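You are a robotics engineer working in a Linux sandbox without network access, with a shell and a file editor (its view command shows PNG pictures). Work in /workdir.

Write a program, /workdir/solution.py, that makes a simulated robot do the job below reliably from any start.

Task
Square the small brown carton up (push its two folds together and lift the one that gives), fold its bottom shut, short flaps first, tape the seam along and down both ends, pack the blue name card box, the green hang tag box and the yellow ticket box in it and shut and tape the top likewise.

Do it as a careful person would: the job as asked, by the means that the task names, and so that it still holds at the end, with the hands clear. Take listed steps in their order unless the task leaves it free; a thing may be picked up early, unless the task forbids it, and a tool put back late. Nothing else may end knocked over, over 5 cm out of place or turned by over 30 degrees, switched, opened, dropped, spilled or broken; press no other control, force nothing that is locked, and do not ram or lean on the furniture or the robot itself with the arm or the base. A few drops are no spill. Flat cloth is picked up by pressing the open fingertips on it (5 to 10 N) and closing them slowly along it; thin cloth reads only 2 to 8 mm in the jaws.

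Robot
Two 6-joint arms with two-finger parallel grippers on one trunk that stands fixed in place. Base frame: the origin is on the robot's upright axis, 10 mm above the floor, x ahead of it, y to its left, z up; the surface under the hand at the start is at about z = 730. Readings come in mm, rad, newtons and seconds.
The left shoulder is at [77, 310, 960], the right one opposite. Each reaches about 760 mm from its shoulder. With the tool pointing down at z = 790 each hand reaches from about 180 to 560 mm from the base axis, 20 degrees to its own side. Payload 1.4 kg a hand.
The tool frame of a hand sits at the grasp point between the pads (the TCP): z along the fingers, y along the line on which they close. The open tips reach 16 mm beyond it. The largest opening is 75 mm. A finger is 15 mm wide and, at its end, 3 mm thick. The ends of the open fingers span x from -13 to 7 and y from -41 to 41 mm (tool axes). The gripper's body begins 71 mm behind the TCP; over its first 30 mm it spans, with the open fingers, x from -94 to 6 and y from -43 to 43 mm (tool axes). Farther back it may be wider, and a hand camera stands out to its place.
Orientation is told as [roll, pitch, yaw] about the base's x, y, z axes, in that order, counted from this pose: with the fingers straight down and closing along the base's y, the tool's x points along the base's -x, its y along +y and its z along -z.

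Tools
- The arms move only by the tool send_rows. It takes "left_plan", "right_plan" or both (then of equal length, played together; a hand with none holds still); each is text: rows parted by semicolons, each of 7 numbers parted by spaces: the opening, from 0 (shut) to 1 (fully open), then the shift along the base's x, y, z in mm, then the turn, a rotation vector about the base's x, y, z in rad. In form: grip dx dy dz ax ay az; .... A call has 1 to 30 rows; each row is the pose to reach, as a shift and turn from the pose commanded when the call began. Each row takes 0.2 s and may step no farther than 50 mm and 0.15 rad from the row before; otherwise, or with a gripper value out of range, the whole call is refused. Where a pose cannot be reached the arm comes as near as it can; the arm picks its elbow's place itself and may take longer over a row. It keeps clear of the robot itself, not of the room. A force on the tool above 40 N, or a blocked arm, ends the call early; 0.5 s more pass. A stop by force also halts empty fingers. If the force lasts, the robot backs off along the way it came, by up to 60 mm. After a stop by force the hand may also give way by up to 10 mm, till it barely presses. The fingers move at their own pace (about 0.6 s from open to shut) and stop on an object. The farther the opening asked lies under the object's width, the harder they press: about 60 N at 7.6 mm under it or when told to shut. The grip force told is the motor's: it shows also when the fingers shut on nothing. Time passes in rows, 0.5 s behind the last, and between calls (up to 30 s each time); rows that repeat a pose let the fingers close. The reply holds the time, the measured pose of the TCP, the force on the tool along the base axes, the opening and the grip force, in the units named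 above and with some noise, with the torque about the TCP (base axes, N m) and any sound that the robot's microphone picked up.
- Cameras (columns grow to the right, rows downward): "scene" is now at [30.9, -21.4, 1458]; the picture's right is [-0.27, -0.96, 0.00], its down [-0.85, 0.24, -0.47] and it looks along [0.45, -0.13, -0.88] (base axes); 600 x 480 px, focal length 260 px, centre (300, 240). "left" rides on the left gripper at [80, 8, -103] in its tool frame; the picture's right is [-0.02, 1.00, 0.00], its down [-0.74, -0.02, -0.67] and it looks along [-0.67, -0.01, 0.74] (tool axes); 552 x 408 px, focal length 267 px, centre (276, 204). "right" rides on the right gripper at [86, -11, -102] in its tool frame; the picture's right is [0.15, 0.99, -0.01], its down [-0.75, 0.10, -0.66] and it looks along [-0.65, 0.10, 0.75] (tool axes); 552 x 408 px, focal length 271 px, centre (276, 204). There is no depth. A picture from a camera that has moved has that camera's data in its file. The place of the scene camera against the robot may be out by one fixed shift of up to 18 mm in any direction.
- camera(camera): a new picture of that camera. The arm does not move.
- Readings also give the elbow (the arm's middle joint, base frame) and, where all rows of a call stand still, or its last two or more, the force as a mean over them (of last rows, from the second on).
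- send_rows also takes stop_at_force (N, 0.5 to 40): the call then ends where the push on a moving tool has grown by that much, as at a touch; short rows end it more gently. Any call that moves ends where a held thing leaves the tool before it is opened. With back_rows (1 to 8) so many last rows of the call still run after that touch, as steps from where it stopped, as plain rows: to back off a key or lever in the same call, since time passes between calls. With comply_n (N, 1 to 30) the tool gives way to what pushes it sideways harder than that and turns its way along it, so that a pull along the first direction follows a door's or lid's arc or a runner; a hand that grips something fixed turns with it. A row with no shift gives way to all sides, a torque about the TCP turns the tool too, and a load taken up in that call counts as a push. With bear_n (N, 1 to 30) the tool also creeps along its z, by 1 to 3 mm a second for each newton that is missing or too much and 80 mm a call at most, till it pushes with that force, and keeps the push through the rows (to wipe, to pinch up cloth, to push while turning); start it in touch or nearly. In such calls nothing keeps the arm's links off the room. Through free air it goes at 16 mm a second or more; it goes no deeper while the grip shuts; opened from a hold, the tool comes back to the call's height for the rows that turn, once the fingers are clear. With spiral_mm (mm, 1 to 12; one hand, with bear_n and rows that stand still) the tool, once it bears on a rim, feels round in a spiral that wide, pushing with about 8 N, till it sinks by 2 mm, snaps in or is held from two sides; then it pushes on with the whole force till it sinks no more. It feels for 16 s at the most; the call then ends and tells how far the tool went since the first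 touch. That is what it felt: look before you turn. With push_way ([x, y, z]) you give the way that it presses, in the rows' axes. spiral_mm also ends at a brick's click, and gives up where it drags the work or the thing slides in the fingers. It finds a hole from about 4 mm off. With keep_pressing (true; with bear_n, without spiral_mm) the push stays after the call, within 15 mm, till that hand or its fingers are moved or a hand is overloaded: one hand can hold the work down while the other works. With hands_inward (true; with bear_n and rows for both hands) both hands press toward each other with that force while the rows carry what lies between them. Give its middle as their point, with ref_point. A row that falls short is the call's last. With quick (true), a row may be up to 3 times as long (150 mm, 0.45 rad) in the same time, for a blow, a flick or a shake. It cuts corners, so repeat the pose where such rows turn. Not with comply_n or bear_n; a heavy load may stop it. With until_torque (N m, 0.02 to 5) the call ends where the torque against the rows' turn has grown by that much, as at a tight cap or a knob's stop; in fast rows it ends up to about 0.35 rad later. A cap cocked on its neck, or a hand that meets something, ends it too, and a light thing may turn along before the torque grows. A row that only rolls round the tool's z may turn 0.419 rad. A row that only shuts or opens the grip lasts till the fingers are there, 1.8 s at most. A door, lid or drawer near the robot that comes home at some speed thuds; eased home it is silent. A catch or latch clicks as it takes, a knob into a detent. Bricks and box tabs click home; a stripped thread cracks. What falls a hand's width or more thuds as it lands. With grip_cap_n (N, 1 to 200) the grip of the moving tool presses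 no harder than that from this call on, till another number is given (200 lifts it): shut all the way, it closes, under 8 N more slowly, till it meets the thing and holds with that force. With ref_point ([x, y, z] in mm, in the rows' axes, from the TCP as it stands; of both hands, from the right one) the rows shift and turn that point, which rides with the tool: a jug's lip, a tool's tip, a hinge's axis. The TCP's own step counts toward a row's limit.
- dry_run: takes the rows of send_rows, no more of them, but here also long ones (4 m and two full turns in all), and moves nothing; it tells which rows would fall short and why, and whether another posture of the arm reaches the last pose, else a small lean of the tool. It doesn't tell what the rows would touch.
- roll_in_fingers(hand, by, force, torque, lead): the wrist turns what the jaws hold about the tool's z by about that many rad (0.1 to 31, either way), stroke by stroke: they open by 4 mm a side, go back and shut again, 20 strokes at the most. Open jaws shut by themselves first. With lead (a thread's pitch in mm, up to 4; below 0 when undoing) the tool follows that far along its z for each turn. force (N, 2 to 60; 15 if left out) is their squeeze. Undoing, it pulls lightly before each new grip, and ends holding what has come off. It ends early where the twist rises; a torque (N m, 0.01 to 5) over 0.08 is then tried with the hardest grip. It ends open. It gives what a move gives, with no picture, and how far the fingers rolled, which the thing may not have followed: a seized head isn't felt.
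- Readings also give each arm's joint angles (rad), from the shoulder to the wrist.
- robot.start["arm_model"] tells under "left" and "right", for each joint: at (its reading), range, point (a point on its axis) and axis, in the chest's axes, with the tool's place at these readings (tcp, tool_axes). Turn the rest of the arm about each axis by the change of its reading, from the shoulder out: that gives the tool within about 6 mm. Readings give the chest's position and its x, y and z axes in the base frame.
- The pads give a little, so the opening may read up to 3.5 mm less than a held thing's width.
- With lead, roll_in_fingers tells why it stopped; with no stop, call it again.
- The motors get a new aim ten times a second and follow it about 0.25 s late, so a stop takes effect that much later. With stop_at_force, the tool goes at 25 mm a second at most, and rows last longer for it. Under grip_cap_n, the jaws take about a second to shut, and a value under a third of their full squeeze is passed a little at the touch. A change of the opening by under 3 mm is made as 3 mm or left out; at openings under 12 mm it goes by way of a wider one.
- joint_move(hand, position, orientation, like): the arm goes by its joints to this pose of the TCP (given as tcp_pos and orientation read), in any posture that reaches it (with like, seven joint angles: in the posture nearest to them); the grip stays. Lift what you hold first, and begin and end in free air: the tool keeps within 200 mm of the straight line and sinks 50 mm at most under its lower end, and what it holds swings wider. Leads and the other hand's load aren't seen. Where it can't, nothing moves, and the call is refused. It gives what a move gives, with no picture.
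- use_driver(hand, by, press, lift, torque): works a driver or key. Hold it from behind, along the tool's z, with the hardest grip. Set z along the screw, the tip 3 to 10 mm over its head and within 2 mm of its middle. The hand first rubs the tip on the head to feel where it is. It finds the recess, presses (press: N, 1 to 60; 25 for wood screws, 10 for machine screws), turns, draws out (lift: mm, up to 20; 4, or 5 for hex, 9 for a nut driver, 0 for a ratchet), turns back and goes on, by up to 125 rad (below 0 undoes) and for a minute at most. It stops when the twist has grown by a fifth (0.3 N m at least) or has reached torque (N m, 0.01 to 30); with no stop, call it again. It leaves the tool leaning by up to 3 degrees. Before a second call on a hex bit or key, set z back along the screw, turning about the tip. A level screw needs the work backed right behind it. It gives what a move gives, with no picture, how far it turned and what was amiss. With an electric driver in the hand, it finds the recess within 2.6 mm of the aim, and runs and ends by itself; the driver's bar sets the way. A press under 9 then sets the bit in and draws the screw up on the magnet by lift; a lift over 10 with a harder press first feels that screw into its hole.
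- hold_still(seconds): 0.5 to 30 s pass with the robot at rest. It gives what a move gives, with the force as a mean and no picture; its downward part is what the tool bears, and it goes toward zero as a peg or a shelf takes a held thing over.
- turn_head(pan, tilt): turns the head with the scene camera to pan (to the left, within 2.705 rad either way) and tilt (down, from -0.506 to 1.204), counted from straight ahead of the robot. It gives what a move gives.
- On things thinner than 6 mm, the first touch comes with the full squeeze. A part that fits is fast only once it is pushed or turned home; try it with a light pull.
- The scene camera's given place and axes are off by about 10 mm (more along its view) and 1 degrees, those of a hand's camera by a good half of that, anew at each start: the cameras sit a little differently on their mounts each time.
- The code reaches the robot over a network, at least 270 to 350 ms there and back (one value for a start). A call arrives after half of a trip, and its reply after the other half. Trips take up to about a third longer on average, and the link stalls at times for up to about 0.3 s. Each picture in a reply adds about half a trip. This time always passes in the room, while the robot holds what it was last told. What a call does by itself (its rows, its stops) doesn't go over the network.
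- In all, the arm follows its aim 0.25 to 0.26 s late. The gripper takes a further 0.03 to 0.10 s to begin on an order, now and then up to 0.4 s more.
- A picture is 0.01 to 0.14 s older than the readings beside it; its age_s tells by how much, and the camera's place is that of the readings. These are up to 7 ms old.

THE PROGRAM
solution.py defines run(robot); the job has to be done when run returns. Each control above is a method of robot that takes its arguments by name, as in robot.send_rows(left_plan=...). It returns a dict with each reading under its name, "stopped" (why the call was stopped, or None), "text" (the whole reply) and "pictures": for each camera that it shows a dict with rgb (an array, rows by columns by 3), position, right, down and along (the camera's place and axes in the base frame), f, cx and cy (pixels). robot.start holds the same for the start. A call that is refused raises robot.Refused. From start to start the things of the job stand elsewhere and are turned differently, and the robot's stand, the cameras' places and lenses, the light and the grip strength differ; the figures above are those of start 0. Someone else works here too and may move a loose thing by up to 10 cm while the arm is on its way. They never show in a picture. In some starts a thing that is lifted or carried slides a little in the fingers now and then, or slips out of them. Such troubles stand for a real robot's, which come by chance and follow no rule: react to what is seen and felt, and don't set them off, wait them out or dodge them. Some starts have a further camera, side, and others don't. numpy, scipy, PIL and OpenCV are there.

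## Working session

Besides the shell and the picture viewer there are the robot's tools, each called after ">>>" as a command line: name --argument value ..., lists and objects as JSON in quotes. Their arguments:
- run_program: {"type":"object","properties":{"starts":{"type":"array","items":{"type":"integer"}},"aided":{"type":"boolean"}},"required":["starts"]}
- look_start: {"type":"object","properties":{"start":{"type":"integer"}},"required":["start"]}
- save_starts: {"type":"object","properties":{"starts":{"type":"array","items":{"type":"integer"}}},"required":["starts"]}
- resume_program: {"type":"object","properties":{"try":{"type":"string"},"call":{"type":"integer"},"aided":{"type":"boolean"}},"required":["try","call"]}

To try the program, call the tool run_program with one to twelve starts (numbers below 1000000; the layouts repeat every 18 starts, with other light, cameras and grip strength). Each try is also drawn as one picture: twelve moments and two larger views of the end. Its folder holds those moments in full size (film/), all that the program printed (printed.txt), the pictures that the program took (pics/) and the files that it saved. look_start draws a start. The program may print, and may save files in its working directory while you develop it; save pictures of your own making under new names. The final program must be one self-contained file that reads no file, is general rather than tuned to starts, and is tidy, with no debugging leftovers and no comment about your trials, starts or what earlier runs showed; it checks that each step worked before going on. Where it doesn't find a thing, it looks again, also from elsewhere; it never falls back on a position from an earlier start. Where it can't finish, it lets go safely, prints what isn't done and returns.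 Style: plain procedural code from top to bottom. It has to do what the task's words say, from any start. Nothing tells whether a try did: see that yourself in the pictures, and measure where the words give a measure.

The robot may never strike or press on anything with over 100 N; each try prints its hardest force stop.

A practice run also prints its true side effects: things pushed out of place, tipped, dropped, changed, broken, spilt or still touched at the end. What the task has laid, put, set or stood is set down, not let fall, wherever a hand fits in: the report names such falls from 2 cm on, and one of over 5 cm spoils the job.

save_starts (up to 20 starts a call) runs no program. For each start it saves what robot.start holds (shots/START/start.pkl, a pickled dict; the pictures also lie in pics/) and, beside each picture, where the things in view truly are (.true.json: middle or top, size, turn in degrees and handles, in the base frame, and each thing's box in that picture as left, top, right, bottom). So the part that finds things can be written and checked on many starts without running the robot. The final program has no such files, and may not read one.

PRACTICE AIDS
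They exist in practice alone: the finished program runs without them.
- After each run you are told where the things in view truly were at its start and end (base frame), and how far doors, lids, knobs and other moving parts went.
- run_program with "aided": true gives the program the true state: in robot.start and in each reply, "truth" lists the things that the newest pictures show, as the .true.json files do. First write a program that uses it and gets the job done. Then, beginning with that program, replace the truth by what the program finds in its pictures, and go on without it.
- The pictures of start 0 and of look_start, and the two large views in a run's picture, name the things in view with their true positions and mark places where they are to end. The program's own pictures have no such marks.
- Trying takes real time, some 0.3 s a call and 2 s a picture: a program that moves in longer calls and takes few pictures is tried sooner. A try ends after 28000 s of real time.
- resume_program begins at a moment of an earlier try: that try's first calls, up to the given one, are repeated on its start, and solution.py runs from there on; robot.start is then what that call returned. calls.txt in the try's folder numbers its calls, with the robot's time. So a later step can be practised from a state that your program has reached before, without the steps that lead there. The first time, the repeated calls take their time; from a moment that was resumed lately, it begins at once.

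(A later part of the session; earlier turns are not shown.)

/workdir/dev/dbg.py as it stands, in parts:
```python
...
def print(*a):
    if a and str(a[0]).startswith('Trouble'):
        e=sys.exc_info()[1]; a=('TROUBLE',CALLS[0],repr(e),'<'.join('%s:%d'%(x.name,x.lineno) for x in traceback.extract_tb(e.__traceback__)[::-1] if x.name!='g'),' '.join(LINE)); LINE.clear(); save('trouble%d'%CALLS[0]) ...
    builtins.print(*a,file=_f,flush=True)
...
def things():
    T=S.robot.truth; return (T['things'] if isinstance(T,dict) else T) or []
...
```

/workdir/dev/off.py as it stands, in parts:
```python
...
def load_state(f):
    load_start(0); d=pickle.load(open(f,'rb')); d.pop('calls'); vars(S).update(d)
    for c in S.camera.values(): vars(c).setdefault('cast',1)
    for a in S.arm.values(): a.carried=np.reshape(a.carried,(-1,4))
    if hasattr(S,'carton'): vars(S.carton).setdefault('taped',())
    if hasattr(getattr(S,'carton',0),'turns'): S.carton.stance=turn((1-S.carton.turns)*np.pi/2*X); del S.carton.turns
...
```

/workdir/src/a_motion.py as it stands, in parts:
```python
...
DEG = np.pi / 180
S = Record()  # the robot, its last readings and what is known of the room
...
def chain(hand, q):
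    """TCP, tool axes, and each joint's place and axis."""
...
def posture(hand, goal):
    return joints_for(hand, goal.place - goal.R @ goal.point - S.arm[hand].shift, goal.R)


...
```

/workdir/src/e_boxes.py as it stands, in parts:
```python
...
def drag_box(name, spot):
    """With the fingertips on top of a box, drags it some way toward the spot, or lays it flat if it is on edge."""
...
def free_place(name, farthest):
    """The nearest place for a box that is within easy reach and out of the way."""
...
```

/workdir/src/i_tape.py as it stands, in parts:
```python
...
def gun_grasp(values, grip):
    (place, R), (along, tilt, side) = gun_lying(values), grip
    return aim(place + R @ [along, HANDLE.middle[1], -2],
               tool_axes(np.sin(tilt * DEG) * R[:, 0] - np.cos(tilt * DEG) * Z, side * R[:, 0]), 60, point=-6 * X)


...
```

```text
truly, at the end (base frame, mm): small brown carton middle [474.0, 1.0, 789.0], turned -96.0 degrees; blue name card box middle [443.0, 4.0, 765.0], turned 84.0 degrees; yellow ticket box middle [632.0, -121.0, 758.0], turned 133.0 degrees; small brown carton front top flap middle [473.0, 1.0, 870.0], turned to 1.5 degrees (shut 90.0, open 0.0); small brown carton left bottom flap middle [412.0, 81.0, 747.0], turned to 89.8 degrees (shut 90.0, open 0.0); small brown carton left wall middle [414.0, 117.0, 789.0], turned to 87.2 degrees (shut 90.0, open 0.0); small brown carton right bottom flap middle [392.0, -70.0, 747.0], turned to 89.8 degrees (shut 90.0, open 0.0); small brown carton left top flap middle [414.0, 116.0, 866.0], turned to 1.0 degrees (shut 90.0, open 0.0); small brown carton right wall middle [390.0, -106.0, 789.0], turned to 87.2 degrees (shut 90.0, open 0.0); small brown carton right top flap middle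 [390.0, -106.0, 866.0], turned to 0.1 degrees (shut 90.0, open 0.0); small brown carton back wall middle [330.0, 10.0, 789.0], turned to 92.8 degrees (shut 90.0, open 0.0); small brown carton back top flap middle [329.0, 10.0, 870.0], turned to -1.4 degrees (shut 90.0, open 0.0); red tape gun middle [420.0, -634.0, 770.0], turned 18.0 degrees; leaflet middle [827.0, -377.0, 874.0], turned -93.0 degrees
truly, parts that move: small brown carton left bottom flap turns from 90 (shut) to 0 (open) degrees: 0 at the start, 0 to 159.9 on the way, 89.8 at the end; small brown carton front bottom flap turns from 90 (shut) to 0 (open) degrees: 0 at the start, -5.1 to 90.3 on the way, 90.2 at the end; small brown carton left wall turns from 90 (shut) to 0 (open) degrees: 2 at the start, 2 to 135 on the way, 87.2 at the end; small brown carton left top flap turns from 90 (shut) to 0 (open) degrees: 0 at the start, -2.3 to 4 on the way, 1 at the end; small brown carton front top flap turns from 90 (shut) to 0 (open) degrees: 0 at the start, -0.9 to 3.7 on the way, 1.5 at the end; small brown carton back bottom flap turns from 90 (shut) to 0 (open) degrees: 0 at the start, -4.4 to 90.4 on the way, 90.2 at the end; small brown carton back wall turns from 90 (shut) to 0 (open) degrees: 178 at the start, 45 to 178 on the way, 92.8 at the end; small brown carton back top flap turns from 90 (shut) to 0 (open) degrees: 0 at the start, -2.1 to 2.4 on the way, -1.4 at the end

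start 70: the program ran to its end; ended at 1802 s after 735 calls; force stops 0; side effects: none; picture: runs/095_start70/film.png
truly, at the start (base frame, mm): small brown carton middle [424.0, -162.0, 750.0], turned -85.0 degrees; blue name card box middle [404.0, 37.0, 764.0], turned -4.0 degrees; small brown carton inside top [385.0, -165.0, 821.0], turned -85.0 degrees; green hang tag box middle [636.0, 88.0, 764.0], turned 57.0 degrees; yellow ticket box middle [509.0, 126.0, 764.0], turned 92.0 degrees; small brown carton left bottom flap middle [344.0, -128.0, 756.0], turned to 0.0 degrees (shut 90.0, open 0.0); small brown carton front bottom flap middle [343.0, -169.0, 750.0], turned to 0.0 degrees (shut 90.0, open 0.0); small brown carton left wall middle [421.0, -122.0, 756.0], turned to 2.0 degrees (shut 90.0, open 0.0); small brown carton back bottom flap middle [356.0, -308.0, 758.0], turned to 0.0 degrees (shut 90.0, open 0.0); small brown carton back wall middle [437.0, -301.0, 758.0], turned to 178.0 degrees (shut 90.0, open 0.0); small brown carton left top flap middle [498.0, -115.0, 756.0], turned to 0.0 degrees (shut 90.0, open 0.0); small brown carton front top flap middle [505.0, -155.0, 750.0], turned to 0.0 degrees (shut 90.0, open 0.0); small brown carton back top flap middle [518.0, -294.0, 758.0], turned to 0.0 degrees (shut 90.0, open 0.0)
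truly, at the end (base frame, mm): red tape gun middle [671.0, -538.0, 777.0], turned 38.0 degrees
truly, parts that move: small brown carton left bottom flap turns from 90 (shut) to 0 (open) degrees: 0 at the start, 0 to 159.5 on the way, 89.7 at the end; small brown carton front bottom flap turns from 90 (shut) to 0 (open) degrees: 0 at the start, -5.2 to 90.4 on the way, 90 at the end; small brown carton left wall turns from 90 (shut) to 0 (open) degrees: 2 at the start, 2 to 135 on the way, 87.2 at the end; small brown carton back bottom flap turns from 90 (shut) to 0 (open) degrees: 0 at the start, -4.6 to 90.4 on the way, 90 at the end; small brown carton back wall turns from 90 (shut) to 0 (open) degrees: 178 at the start, 45 to 178 on the way, 92.8 at the end; small brown carton left top flap turns from 90 (shut) to 0 (open) degrees: 0 at the start, -2.2 to 155.5 on the way, 90 at the end; small brown carton front top flap turns from 90 (shut) to 0 (open) degrees: 0 at the start, -2.1 to 90.4 on the way, 90.4 at the end; small brown carton back top flap turns from 90 (shut) to 0 (open) degrees: 0 at the start, -1.8 to 90.4 on the way, 90.3 at the end

start 71: the program ran to its end; ended at 2109 s after 908 calls; force stops 0; side effects: none; picture: runs/095_start71/film.png
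truly, at the start (base frame, mm): small brown carton middle [407.0, -169.0, 738.0], turned -98.0 degrees; blue name card box middle [386.0, 140.0, 753.0], turned 155.0 degrees; small brown carton inside top [368.0, -164.0, 810.0], turned -98.0 degrees; green hang tag box middle [501.0, 28.0, 753.0], turned -119.0 degrees; yellow ticket box middle [602.0, 82.0, 753.0], turned 127.0 degrees; small brown carton front bottom flap middle [326.0, -157.0, 738.0], turned to 0.0 degrees (shut 90.0, open 0.0); small brown carton left bottom flap middle [336.0, -118.0, 744.0], turned to 0.0 degrees (shut 90.0, open 0.0); small brown carton back bottom flap middle [306.0, -296.0, 747.0], turned to 0.0 degrees (shut 90.0, open 0.0); small brown carton left wall middle [413.0, -130.0, 744.0], turned to 2.0 degrees (shut 90.0, open 0.0); small brown carton back wall middle [386.0, -308.0, 747.0], turned to 178.0 degrees (shut 90.0, open 0.0); small brown carton left top flap middle [489.0, -141.0, 744.0], turned to 0.0 degrees (shut 90.0, open 0.0); small brown carton front top flap middle [487.0, -181.0, 738.0], turned to 0.0 degrees (shut 90.0, open 0.0); small brown carton back top flap middle [467.0, -320.0, 747.0], turned to 0.0 degrees (shut 90.0, open 0.0)
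truly, at the end (base frame, mm): small brown carton middle [434.0, 125.0, 783.0], turned -9.0 degrees; red tape gun middle [477.0, -584.0, 765.0], turned 52.0 degrees
truly, parts that move: small brown carton front bottom flap turns from 90 (shut) to 0 (open) degrees: 0 at the start, -4.1 to 90.3 on the way, 90.1 at the end; small brown carton left bottom flap turns from 90 (shut) to 0 (open) degrees: 0 at the start, 0 to 158.3 on the way, 89.7 at the end; small brown carton back bottom flap turns from 90 (shut) to 0 (open) degrees: 0 at the start, -3.1 to 90.3 on the way, 90.2 at the end; small brown carton left wall turns from 90 (shut) to 0 (open) degrees: 2 at the start, 2 to 135 on the way, 87.3 at the end; small brown carton back wall turns from 90 (shut) to 0 (open) degrees: 178 at the start, 45 to 178 on the way, 92.7 at the end; small brown carton left top flap turns from 90 (shut) to 0 (open) degrees: 0 at the start, -2 to 155 on the way, 90.1 at the end; small brown carton front top flap turns from 90 (shut) to 0 (open) degrees: 0 at the start, -2 to 90.4 on the way, 90.4 at the end; small brown carton back top flap turns from 90 (shut) to 0 (open) degrees: 0 at the start, -1.7 to 90.4 on the way, 90.3 at the end

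start 54: the program ran to its end; ended at 3246 s after 1222 calls; force stops 1, the hardest at 41 N; side effects: none; picture: runs/095_start54/film.png
truly, at the start (base frame, mm): small brown carton middle [400.0, -184.0, 732.0], turned -114.0 degrees; blue name card box middle [371.0, 41.0, 749.0], turned -133.0 degrees; small brown carton inside top [364.0, -168.0, 804.0], turned -114.0 degrees; green hang tag box middle [456.0, 264.0, 749.0], turned -3.0 degrees; yellow ticket box middle [503.0, 59.0, 749.0], turned 29.0 degrees; small brown carton left wall middle [416.0, -147.0, 738.0], turned to 2.0 degrees (shut 90.0, open 0.0); small brown carton front bottom flap middle [326.0, -151.0, 732.0], turned to 0.0 degrees (shut 90.0, open 0.0); small brown carton left bottom flap middle [345.0, -116.0, 738.0], turned to 0.0 degrees (shut 90.0, open 0.0); small brown carton back wall middle [345.0, -312.0, 741.0], turned to 178.0 degrees (shut 90.0, open 0.0); small brown carton front top flap middle [475.0, -216.0, 732.0], turned to 0.0 degrees (shut 90.0, open 0.0); small brown carton left top flap middle [487.0, -178.0, 738.0], turned to 0.0 degrees (shut 90.0, open 0.0); small brown carton back bottom flap middle [270.0, -280.0, 741.0], turned to 0.0 degrees (shut 90.0, open 0.0); small brown carton back top flap middle [419.0, -345.0, 741.0], turned to 0.0 degrees (shut 90.0, open 0.0); leaflet middle [718.0, -192.0, 863.0], turned -102.0 degrees; red tape gun middle [551.0, -559.0, 759.0], turned -6.0 degrees
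truly, at the end (base frame, mm): small brown carton middle [488.0, 28.0, 777.0], turned -89.0 degrees; blue name card box middle [375.0, 286.0, 769.0], turned -5.0 degrees; green hang tag box middle [457.0, 268.0, 749.0], turned -5.0 degrees; yellow ticket box middle [584.0, 343.0, 749.0], turned 6.0 degrees; small brown carton left top flap middle [415.0, 138.0, 855.0], turned to -1.2 degrees (shut 90.0, open 0.0); small brown carton left wall middle [415.0, 137.0, 777.0], turned to 87.7 degrees (shut 90.0, open 0.0); small brown carton left bottom flap middle [417.0, 101.0, 736.0], turned to 90.0 degrees (shut 90.0, open 0.0); small brown carton back top flap middle [344.0, 22.0, 859.0], turned to -0.9 degrees (shut 90.0, open 0.0); small brown carton back wall middle [344.0, 22.0, 777.0], turned to 92.3 degrees (shut 90.0, open 0.0); small brown carton front top flap middle [487.0, 28.0, 859.0], turned to 0.8 degrees (shut 90.0, open 0.0); small brown carton front bottom flap middle [452.0, 28.0, 732.0], turned to 90.2 degrees (shut 90.0, open 0.0); small brown carton right bottom flap middle [416.0, -51.0, 736.0], turned to 90.0 degrees (shut 90.0, open 0.0); small brown carton right top flap middle [417.0, -86.0, 855.0], turned to 0.7 degrees (shut 90.0, open 0.0); small brown carton right wall middle [417.0, -87.0, 777.0], turned to 87.7 degrees (shut 90.0, open 0.0); red tape gun middle [523.0, -574.0, 759.0], turned 36.0 degrees
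truly, parts that move: small brown carton left wall turns from 90 (shut) to 0 (open) degrees: 2 at the start, 2 to 135 on the way, 87.7 at the end; small brown carton front bottom flap turns from 90 (shut) to 0 (open) degrees: 0 at the start, -4.7 to 90.4 on the way, 90.2 at the end; small brown carton left bottom flap turns from 90 (shut) to 0 (open) degrees: 0 at the start, 0 to 157.2 on the way, 90 at the end; small brown carton back wall turns from 90 (shut) to 0 (open) degrees: 178 at the start, 45 to 178 on the way, 92.3 at the end; small brown carton front top flap turns from 90 (shut) to 0 (open) degrees: 0 at the start, -2 to 2.5 on the way, 0.8 at the end; small brown carton left top flap turns from 90 (shut) to 0 (open) degrees: 0 at the start, -2.1 to 0 on the way, -1.2 at the end; small brown carton back bottom flap turns from 90 (shut) to 0 (open) degrees: 0 at the start, -1.8 to 90.4 on the way, 90.3 at the end; small brown carton back top flap turns from 90 (shut) to 0 (open) degrees: 0 at the start, -1.3 to 8 on the way, -0.9 at the end

start 55: the program ran to its end; ended at 2168 s after 768 calls; force stops 2, the hardest at 57 N; side effects: none; picture: runs/095_start55/film.png
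truly, at the start (base frame, mm): blue name card box middle [674.0, 186.0, 747.0], turned -142.0 degrees; small brown carton inside top [379.0, -122.0, 805.0], turned -74.0 degrees; green hang tag box middle [417.0, 88.0, 747.0], turned -115.0 degrees; yellow ticket box middle [682.0, 11.0, 747.0], turned 146.0 degrees; small brown carton left bottom flap middle [331.0, -94.0, 740.0], turned to 0.0 degrees (shut 90.0, open 0.0); small brown carton front bottom flap middle [339.0, -134.0, 733.0], turned to 0.0 degrees (shut 90.0, open 0.0); small brown carton back bottom flap middle [378.0, -268.0, 742.0], turned to 0.0 degrees (shut 90.0, open 0.0); small brown carton left wall middle [405.0, -72.0, 740.0], turned to 2.0 degrees (shut 90.0, open 0.0); small brown carton back wall middle [456.0, -245.0, 742.0], turned to 178.0 degrees (shut 90.0, open 0.0); small brown carton left top flap middle [480.0, -50.0, 740.0], turned to 0.0 degrees (shut 90.0, open 0.0); small brown carton front top flap middle [495.0, -87.0, 733.0], turned to 0.0 degrees (shut 90.0, open 0.0); small brown carton back top flap middle [534.0, -222.0, 742.0], turned to 0.0 degrees (shut 90.0, open 0.0); pink sample pad middle [356.0, 848.0, 747.0], turned -87.0 degrees; purple sample pad middle [441.0, 852.0, 747.0], turned -87.0 degrees; pad rest middle [483.0, 854.0, 738.0], turned -87.0 degrees; green sample pad middle [525.0, 856.0, 747.0], turned -87.0 degrees
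truly, at the end (base frame, mm): small brown carton middle [491.0, 20.0, 779.0], turned -92.0 degrees; blue name card box middle [460.0, 16.0, 755.0], turned 89.0 degrees; yellow ticket box middle [680.0, 6.0, 747.0], turned 151.0 degrees; small brown carton front top flap middle [491.0, 20.0, 860.0], turned to -0.6 degrees (shut 90.0, open 0.0); small brown carton left wall middle [422.0, 131.0, 779.0], turned to 88.2 degrees (shut 90.0, open 0.0); small brown carton left top flap middle [422.0, 131.0, 856.0], turned to 1.2 degrees (shut 90.0, open 0.0); small brown carton left bottom flap middle [422.0, 96.0, 737.0], turned to 89.9 degrees (shut 90.0, open 0.0); small brown carton right bottom flap middle [416.0, -57.0, 737.0], turned to 89.9 degrees (shut 90.0, open 0.0); small brown carton back wall middle [347.0, 19.0, 779.0], turned to 91.8 degrees (shut 90.0, open 0.0); small brown carton right wall middle [416.0, -92.0, 779.0], turned to 88.2 degrees (shut 90.0, open 0.0); small brown carton right top flap middle [416.0, -92.0, 856.0], turned to 0.3 degrees (shut 90.0, open 0.0); small brown carton back top flap middle [346.0, 19.0, 860.0], turned to -1.4 degrees (shut 90.0, open 0.0); leaflet middle [873.0, -154.0, 864.0], turned -88.0 degrees; red tape gun middle [539.0, -535.0, 761.0], turned 36.0 degrees
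truly, parts that move: small brown carton left bottom flap turns from 90 (shut) to 0 (open) degrees: 0 at the start, -1.3 to 159.6 on the way, 89.9 at the end; small brown carton front bottom flap turns from 90 (shut) to 0 (open) degrees: 0 at the start, -4.6 to 90.4 on the way, 90.2 at the end; small brown carton back bottom flap turns from 90 (shut) to 0 (open) degrees: 0 at the start, -2.4 to 90.4 on the way, 90.2 at the end; small brown carton left wall turns from 90 (shut) to 0 (open) degrees: 2 at the start, 2 to 135 on the way, 88.2 at the end; small brown carton back wall turns from 90 (shut) to 0 (open) degrees: 178 at the start, 45 to 178 on the way, 91.8 at the end; small brown carton left top flap turns from 90 (shut) to 0 (open) degrees: 0 at the start, -2 to 5.6 on the way, 1.2 at the end; small brown carton front top flap turns from 90 (shut) to 0 (open) degrees: 0 at the start, -2.1 to 2.6 on the way, -0.6 at the end; small brown carton back top flap turns from 90 (shut) to 0 (open) degrees: 0 at the start, -1.8 to 7.3 on the way, -1.4 at the end

start 60: the program ran to its end; ended at 1536 s after 633 calls; force stops 0; side effects: none; picture: runs/095_start60/film.png
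truly, at the start (base frame, mm): small brown carton middle [353.0, -149.0, 744.0], turned -83.0 degrees; blue name card box middle [452.0, 46.0, 760.0], turned -81.0 degrees; small brown carton inside top [314.0, -153.0, 816.0], turned -83.0 degrees; green hang tag box middle [290.0, 114.0, 760.0], turned 148.0 degrees; yellow ticket box middle [610.0, 116.0, 760.0], turned 1.0 degrees; small brown carton left wall middle [348.0, -109.0, 750.0], turned to 2.0 degrees (shut 90.0, open 0.0); small brown carton left top flap middle [425.0, -99.0, 750.0], turned to 0.0 degrees (shut 90.0, open 0.0); small brown carton front top flap middle [434.0, -138.0, 744.0], turned to 0.0 degrees (shut 90.0, open 0.0); small brown carton left bottom flap middle [271.0, -118.0, 750.0], turned to 0.0 degrees (shut 90.0, open 0.0); small brown carton front bottom flap middle [272.0, -159.0, 744.0], turned to 0.0 degrees (shut 90.0, open 0.0); small brown carton back wall middle [371.0, -287.0, 753.0], turned to 178.0 degrees (shut 90.0, open 0.0); small brown carton back top flap middle [451.0, -277.0, 753.0], turned to 0.0 degrees (shut 90.0, open 0.0); small brown carton back bottom flap middle [290.0, -298.0, 753.0], turned to 0.0 degrees (shut 90.0, open 0.0); leaflet middle [712.0, -190.0, 875.0], turned -84.0 degrees
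truly, at the end (base frame, mm): small brown carton middle [455.0, 177.0, 790.0], turned -9.0 degrees; red tape gun middle [347.0, -600.0, 771.0], turned 71.0 degrees; small brown carton left top flap middle [370.0, 117.0, 831.0], turned to 90.2 degrees (shut 90.0, open 0.0); small brown carton front top flap middle [450.0, 142.0, 835.0], turned to 90.4 degrees (shut 90.0, open 0.0); small brown carton left wall middle [335.0, 122.0, 790.0], turned to 89.4 degrees (shut 90.0, open 0.0)
truly, parts that move: small brown carton left wall turns from 90 (shut) to 0 (open) degrees: 2 at the start, 2 to 135 on the way, 89.4 at the end; small brown carton left top flap turns from 90 (shut) to 0 (open) degrees: 0 at the start, -1.9 to 155.8 on the way, 90.2 at the end; small brown carton front top flap turns from 90 (shut) to 0 (open) degrees: 0 at the start, -2.5 to 90.4 on the way, 90.4 at the end; small brown carton left bottom flap turns from 90 (shut) to 0 (open) degrees: 0 at the start, 0 to 158.5 on the way, 89.7 at the end; small brown carton front bottom flap turns from 90 (shut) to 0 (open) degrees: 0 at the start, -3 to 90.3 on the way, 90 at the end; small brown carton back wall turns from 90 (shut) to 0 (open) degrees: 178 at the start, 45 to 178 on the way, 90.6 at the end; small brown carton back top flap turns from 90 (shut) to 0 (open) degrees: 0 at the start, -1.8 to 90.4 on the way, 90.3 at the end; small brown carton back bottom flap turns from 90 (shut) to 0 (open) degrees: 0 at the start, -2.9 to 90.4 on the way, 90 at the end
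```

```bash
cd /workdir; for d in runs/095_start*; do echo "== $d $(grep STEP $d/out.txt | tail -1)"; grep -E "TROUBLE|FAILED|DONE|TAPED" $d/out.txt | cut -c1-190; done
```

```text
== runs/095_start54 STEP 9 packing the blue name card box call 572 t 1293.2 cpu 43
TROUBLE 386 Failed('the tape does not stick on the near end') tape_near_end:2093<tape_seam:2110<shut_and_tape:2130<carry_out:2273 f73,10 74,7 88,6
TAPED 1.00
TROUBLE 727 Failed('the blue name card box does not get into the carton') pack:2195<carry_out:2273 
TROUBLE 894 Failed('the blue name card box does not get into the carton') pack:2195<carry_out:2273 
TROUBLE 1051 Failed('the blue name card box does not get into the carton') pack:2195<carry_out:2273 
TROUBLE 1218 Failed('the blue name card box does not get into the carton') pack:2195<carry_out:2273 
FAILED 1219 Failed('packing the blue name card box') steps:2366<main:2458<run:2376
== runs/095_start55 STEP 11 packing the yellow ticket box call 447 t 1137.0 cpu 35
TAPED 1.00
TROUBLE 521 Failed('the yellow ticket box does not get into the carton') pack:2195<carry_out:2273 
TROUBLE 604 Failed('the yellow ticket box does not get into the carton') pack:2195<carry_out:2273 
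TROUBLE 682 Failed('the yellow ticket box does not get into the carton') pack:2195<carry_out:2273 
TROUBLE 764 Failed('the yellow ticket box does not get into the carton') pack:2195<carry_out:2273 
FAILED 765 Failed('packing the yellow ticket box') steps:2366<main:2458<run:2376
== runs/095_start60 STEP 15 putting the tape gun back call 630 t 1525.0 cpu 43
TAPED 1.00
TAPED 1.00
DONE call 633 t 1536.0
== runs/095_start63 STEP 7 taping the bottom call 326 t 896.4 cpu 39
TROUBLE 328 Failed('the right arm does not reach where it has to') travel:454<pick_gun:1887<shift_gun:1923<take_gun:1933<shut_and_tape:2128<carry_out:2273 
TROUBLE 337 Failed('the right arm does not reach where it has to') travel:454<pick_gun:1887<shift_gun:1923<take_gun:1933<shut_and_tape:2128<carry_out:2273 
TROUBLE 346 Failed('the right arm does not reach where it has to') travel:454<pick_gun:1887<shift_gun:1923<take_gun:1933<shut_and_tape:2128<carry_out:2273 
TROUBLE 355 Failed('the right arm does not reach where it has to') travel:454<pick_gun:1887<shift_gun:1923<take_gun:1933<shut_and_tape:2128<carry_out:2273 
FAILED 356 Failed('taping the bottom') steps:2366<main:2458<run:2376
== runs/095_start64 STEP 0 finding the things call 0 t 0.0 cpu 0
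TROUBLE 53 Failed('the green hang tag box is not found') search:1211<look_round:1218<survey:1159<carry_out:2273 
TROUBLE 109 Failed('the green hang tag box is not found') search:1211<look_round:1218<survey:1159<carry_out:2273 
TROUBLE 165 Failed('the green hang tag box is not found') search:1211<look_round:1218<survey:1159<carry_out:2273 
TROUBLE 221 Failed('the green hang tag box is not found') search:1211<look_round:1218<survey:1159<carry_out:2273 
FAILED 222 Failed('finding the things') steps:2366<main:2458<run:2376
== runs/095_start65 STEP 11 packing the yellow ticket box call 412 t 1024.8 cpu 32
TAPED 1.00
TROUBLE 474 Failed('the yellow ticket box does not get into the carton') pack:2195<carry_out:2273 
TROUBLE 545 Failed('the yellow ticket box does not get into the carton') pack:2195<carry_out:2273 
TROUBLE 628 Failed('the yellow ticket box does not get into the carton') pack:2195<carry_out:2273 
TROUBLE 713 Failed('the yellow ticket box does not get into the carton') pack:2195<carry_out:2273 
FAILED 714 Failed('packing the yellow ticket box') steps:2366<main:2458<run:2376
== runs/095_start66 STEP 15 putting the tape gun back call 808 t 2013.0 cpu 64
TROUBLE 356 Failed('the tape gun has slipped out of the hand') roll:1982<tape_far_end:2067<tape_seam:2100<shut_and_tape:2130<carry_out:2273 
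TAPED 1.00
TAPED 1.00
DONE call 825 t 2063.1
== runs/095_start67 STEP 1 making room call 52 t 113.4 cpu 10
TROUBLE 104 Failed('the green hang tag box is not found') search:1211<look_round:1218<clear_boxes:1369<make_room:1429<carry_out:2273 
TROUBLE 134 Failed('the green hang tag box is not found') search:1211<look_round:1218<clear_boxes:1369<make_room:1429<carry_out:2273 
TROUBLE 186 Failed('the green hang tag box is not found') search:1211<look_round:1218<clear_boxes:1369<make_room:1429<carry_out:2273 
TROUBLE 238 Failed('the green hang tag box is not found') search:1211<look_round:1218<clear_boxes:1369<make_room:1429<carry_out:2273 
FAILED 239 Failed('making room') steps:2366<main:2458<run:2376
== runs/095_start68 STEP 10 packing the green hang tag box call 392 t 1021.5 cpu 34
TAPED 1.00
TROUBLE 456 Failed('the green hang tag box does not get into the carton') pack:2195<carry_out:2273 
TROUBLE 528 Failed('the green hang tag box does not get into the carton') pack:2195<carry_out:2273 
TROUBLE 597 Failed('the green hang tag box does not get into the carton') pack:2195<carry_out:2273 
TROUBLE 697 Failed('the green hang tag box does not get into the carton') pack:2195<carry_out:2273 
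FAILED 698 Failed('packing the green hang tag box') steps:2366<main:2458<run:2376
== runs/095_start69 STEP 11 packing the yellow ticket box call 430 t 1070.8 cpu 33
TAPED 1.00
TROUBLE 441 Failed('the left arm is held up on its way') travel:465<drag_box:1315<move_box:1353<pack_box:2167<pack:2194<carry_out:2273 
TROUBLE 457 Failed('the left arm is held up on its way') travel:465<drag_box:1315<move_box:1353<pack_box:2167<pack:2194<carry_out:2273 
TROUBLE 537 Failed('the yellow ticket box does not get into the carton') pack:2195<carry_out:2273 
TROUBLE 623 Failed('the yellow ticket box does not get into the carton') pack:2195<carry_out:2273 
FAILED 624 Failed('packing the yellow ticket box') steps:2366<main:2458<run:2376
== runs/095_start70 STEP 15 putting the tape gun back call 684 t 1690.2 cpu 46
TAPED 1.00
TAPED 1.00
TROUBLE 704 Failed('the right arm does not reach where it has to') travel:454<pick_gun:1887<shift_gun:1923<put_gun_back:1944<carry_out:2273 
TROUBLE 713 Failed('the right arm does not reach where it has to') travel:454<pick_gun:1887<shift_gun:1923<put_gun_back:1944<carry_out:2273 
TROUBLE 722 Failed('the right arm does not reach where it has to') travel:454<pick_gun:1887<shift_gun:1923<put_gun_back:1944<carry_out:2273 
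TROUBLE 731 Failed('the right arm does not reach where it has to') travel:454<pick_gun:1887<shift_gun:1923<put_gun_back:1944<carry_out:2273 
FAILED 732 Failed('putting the tape gun back') steps:2366<main:2458<run:2376
== runs/095_start71 STEP 15 putting the tape gun back call 891 t 2069.3 cpu 62
TAPED 1.00
TROUBLE 760 Failed('the tape does not stick on the seam') tape_top:2082<tape_seam:2104<shut_and_tape:2130<carry_out:2273 77,4S f-43,22 -38,21 82,5 f-33,24 -34,20 84,5 f-33,24 -33,20
TAPED 1.00
DONE call 908 t 2108.5
```

```bash
cd /workdir; for n in 55 65 68 69; do echo "== $n"; awk '/DRAG/{c++} c>=1&&k<12{print;k++}' runs/095_start$n/out.txt | cut -c1-170; done; echo; grep -A22 "STEP 9" runs/095_start54/out.txt | cut -c1-150
```

```text
== 55
DRAG 41 blue name card box [661 184] [566 240]
  meas 50 l blue ok 0.83 [586 227] 35 off [-13 -0] 1 t0
  meas 52 l blue ok 0.77 [584 226] 35 off [-15 -1] 1 t0
TAKE 59 blue True 57.1
  meas 67 l green ok 0.84 [407 88] 66 off [-10 0] 1 t0
  meas 69 l green ok 0.83 [408 87] 66 off [-9 -1] 1 t0
TAKE 76 green True 56.2
STEP 2 laying the flat carton ready call 81 t 198.8 cpu 15
SEE 82 LYING [425 -179] yaw -73 sh 2 0.57  | C[417 -110 733] y-74 t0 sh=2
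  check 85 carry_out 0.55 0
SEE 91 LYING [416 -143] yaw -98 sh 2 0.59  | C[439 -73 733] y-99 t0 sh=2
STEP 3 squaring the carton up call 91 t 228.1 cpu 16
== 65
DRAG 415 yellow ticket box [653 71] [506 240]
  meas 422 l yellow ok 0.86 [656 72] 67 off [0 11] -1 t0
   easiest pack_box<pack left -71
   easiest move_box<pack_box left -71
DRAG 422 yellow ticket box [656 72] [506 240]
  meas 430 l yellow ok 0.78 [656 72] 68 off [-0 11] -0 t0
   easiest pack_box<pack left -71
   easiest move_box<pack_box left -71
DRAG 430 yellow ticket box [656 72] [506 240]
  meas 435 l yellow ok 0.74 [656 72] 68 off [-1 11] -0 t0
   easiest pack_box<pack left -71
   easiest move_box<pack_box left -71
== 68
DRAG 39 blue name card box [530 -47] [530 240]
  meas 46 l blue ok 0.83 [533 57] 76 off [1 3] -0 t0
   easiest move_box<clear_boxes left 6
  meas 48 l blue ok 0.84 [535 55] 76 off [3 1] -0 t0
TAKE 52 blue True 56.1
  meas 62 l yellow ok 0.90 [365 -71] 100 off [-1 0] -0 t0
  meas 64 l yellow ok 0.77 [370 -72] 99 off [4 -1] -1 t0
TAKE 71 yellow True 55.0
STEP 2 laying the flat carton ready call 76 t 212.4 cpu 17
SEE 77 LYING [503 -316] yaw -115 sh 2 0.78  | C[532 -254 750] y-115 t0 sh=2
   easiest slide_flat_carton<carry_out left 3
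  check 81 carry_out 0.69 1
== 69
DRAG 369 blue name card box [357 175] [362 240]
  meas 374 l blue ok 0.87 [358 242] -4 off [-5 3] -0 t0
  meas 376 l blue ok 0.83 [360 243] -4 off [-3 4] -0 t0
TAKE 382 blue True 58.1
  check 385 pack 0.61 4
INSPECT [416 10] [86 86 90 88 90 88 1 -0 1 0] | C[490 6 789] y-93 t90 sh=87 b[31 -1 16] y0 t0
INSIDE blue name card box True
STEP 10 packing the green hang tag box call 402 t 1006.8 cpu 33
  meas 404 l green ok 0.73 [502 239] 174 off [-4 3] -0 t0
  meas 406 l green ok 0.84 [502 241] 173 off [-4 5] -1 t0
TAKE 413 green True 57.4
  check 415 pack 0.58 4

STEP 9 packing the blue name card box call 572 t 1293.2 cpu 43
  meas 574 l blue ok 0.78 [321 320] 5 off [-5 -1] -1 t0
  meas 576 l blue ok 0.90 [324 325] 5 off [-2 4] -1 t0
TAKE 581 blue True 57.1
NOTE 582 travel<pack_box ['stopped in row 8 (left hand): the held thing left the tool; '] [-8 16 95 51 -5 23]
  check 585 pack 0.74 4
INSPECT [414 27] [270 87 90 88 90 88 -0 1 1 1] | C[488 28 777] y-89 t90 sh=88 b[4 237 47] y76 t0
INSIDE blue name card box False
  meas 598 l blue NO 0.24 [422 252] 168 off [6 -13] 1 t0
  meas 600 l blue NO 0.12 [419 273] 168 off [3 8] 1 t0
  meas 602 l blue NO 0.20 [425 279] 162 off [9 14] -5 t0
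   easiest pack_box<pack left -11
   easiest move_box<pack_box left -13
DRAG 602 blue name card box [436 283] [422 372]
   easiest drag_box<move_box left 1
NOTE 607 drag_box<move_box ['stopped in row 11 (left hand): the force on the tool passed its limit at 41 N ; '] [-4 26 110 30 -7 17]
  meas 609 l blue NO 0.07 [413 243] 138 off [25 -45] -33 t37
  meas 611 l blue NO 0.19 [398 276] 150 off [10 -12] -21 t37
  meas 613 l blue ok 0.57 [382 303] 4 off [-6 15] 13 t37
  meas 615 l blue NO 0.12 [382 303] 4 off [6 17] 9 t29
TAKE 615 blue False 74.8
  meas 617 l blue NO 0.08 [371 270] 156 off [-5 -16] -19 t29
  meas 619 l blue NO 0.17 [392 282] 174 off [16 -4] -1 t29
```

```bash
cd /workdir && grep -E "meas .* tape|GUN" runs/095_start63/out.txt | head -4;  grep -E "meas .* tape|GUN|left the tool|STEP 15" runs/095_start70/out.txt | head -20 | cut -c1-150; grep -h "check" runs/095_start*/out.txt | awk '{k=$3; if(!(k in m)||$4<m[k])m[k]=$4; if($5>d[k])d[k]=$5; n[k]++} END{for(k in m)print k,n[k],m[k],d[k]}'; grep -h "extra" runs/095_start*/out.txt | tr -d '[]' | awk '{k=$2; for(i=3;i<=NF;i++){if(!(k in m)||$i<m[k])m[k]=$i}; n[k]++} END{for(k in m)print k,n[k],m[k]}'; grep -h "^SEE" runs/095_start*/out.txt | awk '{print $10}' | sort -n | head -12 | tr '\n' ' '
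```

```text
  meas 328 r tape ok 0.47 [521 -728] 40 off [-3 2] -0 t0
  meas 337 r tape ok 0.54 [520 -730] 39 off [-4 -0] -1 t0
  meas 346 r tape ok 0.70 [519 -728] 39 off [-5 2] -1 t0
  meas 355 r tape ok 0.58 [520 -729] 38 off [-4 1] -2 t0
  meas 202 r tape ok 0.71 [630 -501] 30 off [-9 -4] -0 t0
  meas 204 r tape ok 0.36 [629 -502] 30 off [-10 -5] -0 t0
GUN 212 (-72, 44, -1) 21.9
  meas 217 r tape ok 0.44 [555 -489] 40 off [-6 -3] -0 t0
  meas 220 r tape ok 0.46 [554 -491] 39 off [-7 -5] -1 t0
GUN 225 (-52, 12, 1) 21.9
NOTE 439 take_up<take_box ['stopped in row 6 (left hand): the held thing left the tool; '] [-7 49 65 64 2 -2]
NOTE 463 take_up<take_box ['stopped in row 5 (left hand): the held thing left the tool; '] [-7 48 68 60 2 -1]
  meas 567 r tape ok 0.50 [557 -493] 40 off [-7 -4] -0 t0
  meas 570 r tape ok 0.51 [553 -497] 39 off [-11 -8] -1 t0
GUN 580 (-52, 12, 1) 21.9
STEP 15 putting the tape gun back call 684 t 1690.2 cpu 46
  meas 686 r tape ok 0.50 [566 -493] 40 off [-7 -4] 0 t0
  meas 688 r tape ok 0.42 [564 -494] 40 off [-9 -5] -0 t0
GUN 696 (-72, 44, -1) 21.9
NOTE 701 set_down<put_gun ['stopped in row 8 (right hand): the held thing left the tool; '] [-33 64 51 35 42 -57]
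  meas 704 r tape ok 0.69 [663 -542] 37 off [-8 -4] -1 t0
  meas 713 r tape ok 0.71 [660 -542] 37 off [-11 -4] -1 t0
  meas 722 r tape ok 0.51 [663 -540] 37 off [-8 -2] -1 t0
  meas 731 r tape ok 0.62 [659 -542] 37 off [-12 -4] -1 t0
square_up 16 0.59 1
pack 21 0.47 5
crease_long_flaps 42 0.45 2
push_short_flaps 14 0.10 13
bring_carton 48 0.38 3
carry_out 28 0.31 4
shut_and_tape 16 0.56 2
fold_short_flaps 14 0.37
crease_long_flaps 14 0.73
shut_and_tape 16 0.5
0.33 0.39 0.40 0.42 0.42 0.42 0.43 0.44 0.44 0.45 0.45 0.46 
```

```bash
cd /workdir && cat > dev/s24.py <<'EOF'
exec(open('dev/off.py').read())
class Stop(Exception): pass
def travel(**g):
    g=g['left']; print('  tip',g.place.round(),'z',g.R[:,2],'x',g.R[:,0],'q',(posture('left',g)/DEG).round()); raise Stop
for d,tag,name in (('55','01','blue name card box'),('55','11','yellow ticket box'),('65','11','yellow ticket box'),('68','01','blue name card box'),('68','10','green hang tag box'),('69','11','yellow ticket box'),('70','10','green hang tag box')):
    load_state(f'runs/095_start{d}/state_{tag}.pkl'); print(d,name,np.hypot(*(S.things[name][0].middle[:2]-[60,300])).round())
    try: drag_box(name,free_place(name,450))
    except Stop: pass
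load_state('runs/095_start70/state_trouble704.pkl'); print(S.gun_home, gun_grasp(S.gun_home,S.held.grip).place, chain('right',np.array([-33,64,51,35,42,-57])*DEG)[0],posture('right',gun_grasp(S.gun_home,S.held.grip))/DEG)
EOF
python3 dev/s24.py; grep -A3 -h "DRAG" runs/095_start{60,66,70,71}/out.txt | grep -v easiest | cut -c1-90 | grep -A1 DRAG; grep -A6 "STEP 11" runs/095_start69/out.txt | cut -c1-200; grep -B1 -A3 NOTE runs/095_start55/out.txt | grep NOTE | cut -c1-200 | head -5
```

```text
55 blue name card box 610.0
DRAG 76 blue name card box [438 -69] [254 -72]
  meas 85 l blue ok 0.81 [338 -68] 99 off [-0 5] -0 t0
--
DRAG 528 blue name card box [245 -59] [266 -120]
  meas 533 l blue ok 0.87 [268 -122] 117 off [0 3] -0 t0
--
DRAG 58 green hang tag box [632 84] [578 348]
  meas 65 l green ok 0.81 [632 186] 58 off [-6 -3] -1 t0
DRAG 65 green hang tag box [632 186] [578 348]
  meas 74 l blue ok 0.78 [396 33] 175 off [-8 -4] -1 t0
--
DRAG 396 green hang tag box [635 295] [386 324]
  meas 401 l green ok 0.62 [542 347] 59 off [-9 -0] -2 t0
--
DRAG 66 yellow ticket box [597 85] [578 252]
  meas 74 l green ok 0.72 [502 25] 60 off [1 -3] -1 t0
DRAG 74 green hang tag box [502 25] [566 312]
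  meas 83 l green ok 0.17 [531 127] 61 off [-0 -4] -1 t0
STEP 11 packing the yellow ticket box call 430 t 1070.8 cpu 33
   easiest pack_box<pack left -96
   easiest move_box<pack_box left -48
DRAG 433 yellow ticket box [632 -117] [506 240]
   easiest drag_box<move_box left -4
LIMIT 434 travel<drag_box left [108 32 -3 21 66 105]
RELAX 435 left travel<drag_box
NOTE 326 cut_tape<tape_near_end ['heard: snap']
NOTE 682 drag_box<move_box ['stopped in row 17 (left hand): the force on the tool passed its limit at 57 N ; '] [-18 62 77 -8 -23 12]
NOTE 756 drag_box<move_box ['stopped in row 17 (left hand): the force on the tool passed its limit at 52 N ; '] [-17 62 77 -7 -23 12]Traceback (most recent call last):
  File "/workdir/dev/s24.py", line 7, in <module>
    try: drag_box(name,free_place(name,450))
                       ~~~~~~~~~~^^^^^^^^^^
  File "/workdir/src/e_boxes.py", line 64, in free_place
    + [distances(ends, solid) - 42 for solid in S.zone] + [inland(ends) - 48], axis=(0, 1))
                                                ^^^^^^
AttributeError: 'types.SimpleNamespace' object has no attribute 'zone'
```

```bash
cd /workdir && wc -l src/*.py && cat src/e_boxes.py
```

```text
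   324 src/a_motion.py
   301 src/b_room.py
   490 src/c_sight.py
   161 src/d_survey.py
    93 src/e_boxes.py
   169 src/f_square.py
   123 src/g_turn.py
   195 src/h_fold.py
   278 src/i_tape.py
    61 src/j_pack.py
    32 src/k_places.py
    64 src/m_run.py
  2291 total

# ---------------------------------------------------------------- handling the boxes

BOX_GRIP, BOX_WEIGHT = 20, 1.8


def box_grasps(box):
    """Ways to take a box across its width, the upright ones first."""
    return [aim(np.r_[box.middle[:2], S.table + 19], tool_axes(np.sin(tilt) * side - np.cos(tilt) * Z, side), OPEN,
                point=np.array([0, 0, 6.0]))
            for tilt in np.array([0, -10, 10, -20, 20, -30]) * DEG for side in (box.R[:, 0], -box.R[:, 0])]


def carried_to(goal, solid, middle, R):
    """The goal that goes along when the solid is put at this middle with these axes."""
    change = R @ solid.R.T
    return changed(goal, place=middle + change @ (goal.place - solid.middle), R=change @ goal.R)


def lies_flat(box):
    return box.half[2] < box.half[1]


def drag_box(name, spot):
    """With the fingertips on top of a box, drags it some way toward the spot, or lays it flat if it is on edge."""
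    box, solids = S.things[name][0], obstacles(name)

    def cost(shift):
        room = min(distances(box.middle + np.outer([0.5, 1], shift), solid).min() for solid in solids)
        return np.linalg.norm(box.middle + shift - spot.middle) - 2 * min(room, 60)

    shift = min((length * heading(angle * DEG) for length in (70, 110) for angle in range(0, 360, 15)), key=cost)
    shift = shift if lies_flat(box) else 50 * box.R[:, 1]
    way = unit(shift)
    top = box.middle + box.half[2] * Z - (box.half[1] - 14) * (way @ box.R[:, 1]) * box.R[:, 1]
    leans = [tool_axes(np.sin(tilt * DEG) * toward - np.cos(tilt * DEG) * Z, side * toward) for tilt in range(15, 66, 10)
             for side in (-1, 1) for toward in map(heading, np.arange(0, 360, 15) * DEG)]
    above, touch, end = easiest("left", ([aim(top + step, R, 20) for step in (30 * Z, NONE, shift)] for R in leans), name)
    travel(left=above)
    settle("left", within=2)
    move(8, left=[touch, changed(touch, push=-9 * Z), changed(end, push=3 * way - 9 * Z), end, changed(end, 30 * Z)])
    S.things[name] = [block(box.middle + shift, box.R, 2 * box.half)]


def take_box(name, grasp):
    """Lifts the box and tells whether the hand has it."""
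    travel(left=changed(grasp, 70 * Z))
    if not still_there(name):
        return False
    move(12, left=changed(grasp, 30 * Z))
    settle("left", within=1.5)
    move(8, left=grasp)
    box = S.things.pop(name)[0]
    return take_up("left", BOX_GRIP, BOX_WEIGHT, box.middle, corners(box), np.zeros(8))


def free_place(name, farthest):
    """The nearest place for a box that is within easy reach and out of the way."""
    box, shoulder = S.things[name][0], np.array([60, 300, S.table + 15])
    places = np.c_[MAP[::4, ::4].reshape(-1, 2), np.full(MAP[::4, ::4, 0].size, shoulder[2])]
    radius = np.linalg.norm(places - shoulder, axis=1)
    ends = places + np.array([-22, 22])[:, None, None] * (places - shoulder) / radius[:, None]
    room = np.min([distances(ends, solid) - 72 for solid in obstacles(name)]
                  + [distances(ends, solid) - 42 for solid in S.zone] + [inland(ends) - 48], axis=(0, 1))
    room = np.min([room, radius - 260, farthest - radius, places[:, 0] - 290], axis=0)
    place = places[np.argmin(np.linalg.norm(places - box.middle, axis=1) - 20 * np.minimum(room, 0))]
    return block(np.r_[place[:2], box.middle[2]], turn(bearing(place - shoulder) * Z), 2 * box.half)


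def move_box(name, farthest=520):
    """Puts a box in a free place, or draws it nearer if it is out of reach."""
    box, spot = S.things[name][0], free_place(name, farthest)
    plans = [[changed(g, 70 * Z), g, changed(put, 70 * Z), put] for g in box_grasps(box) for half in (0, np.pi)
             for put in [carried_to(g, box, spot.middle, spot.R @ turn(half * Z))]]
    _, grasp, _, put = plan = easiest("left", plans, name)
    if not lies_flat(box) or ease("left", plan, obstacles(*BOX_COLOURS)) < 5:
        return drag_box(name, spot)
    if take_box(name, grasp):
        set_down("left", put)
        S.things[name] = [spot]


def clear_boxes():
    """Moves the boxes out of the zone in which the carton is handled."""
    for attempt in range(10):
        names = [name for name in BOX_COLOURS for box in S.things[name]
                 if min(distances(np.vstack([corners(box), box.middle]), solid).min() for solid in S.zone) < 0]
        if not names:
            return
        name = max(names, key=lambda name: S.things[name][0].middle[1])
        look_over(name)
        move_box(name)
        look_round(*BOX_COLOURS)
```

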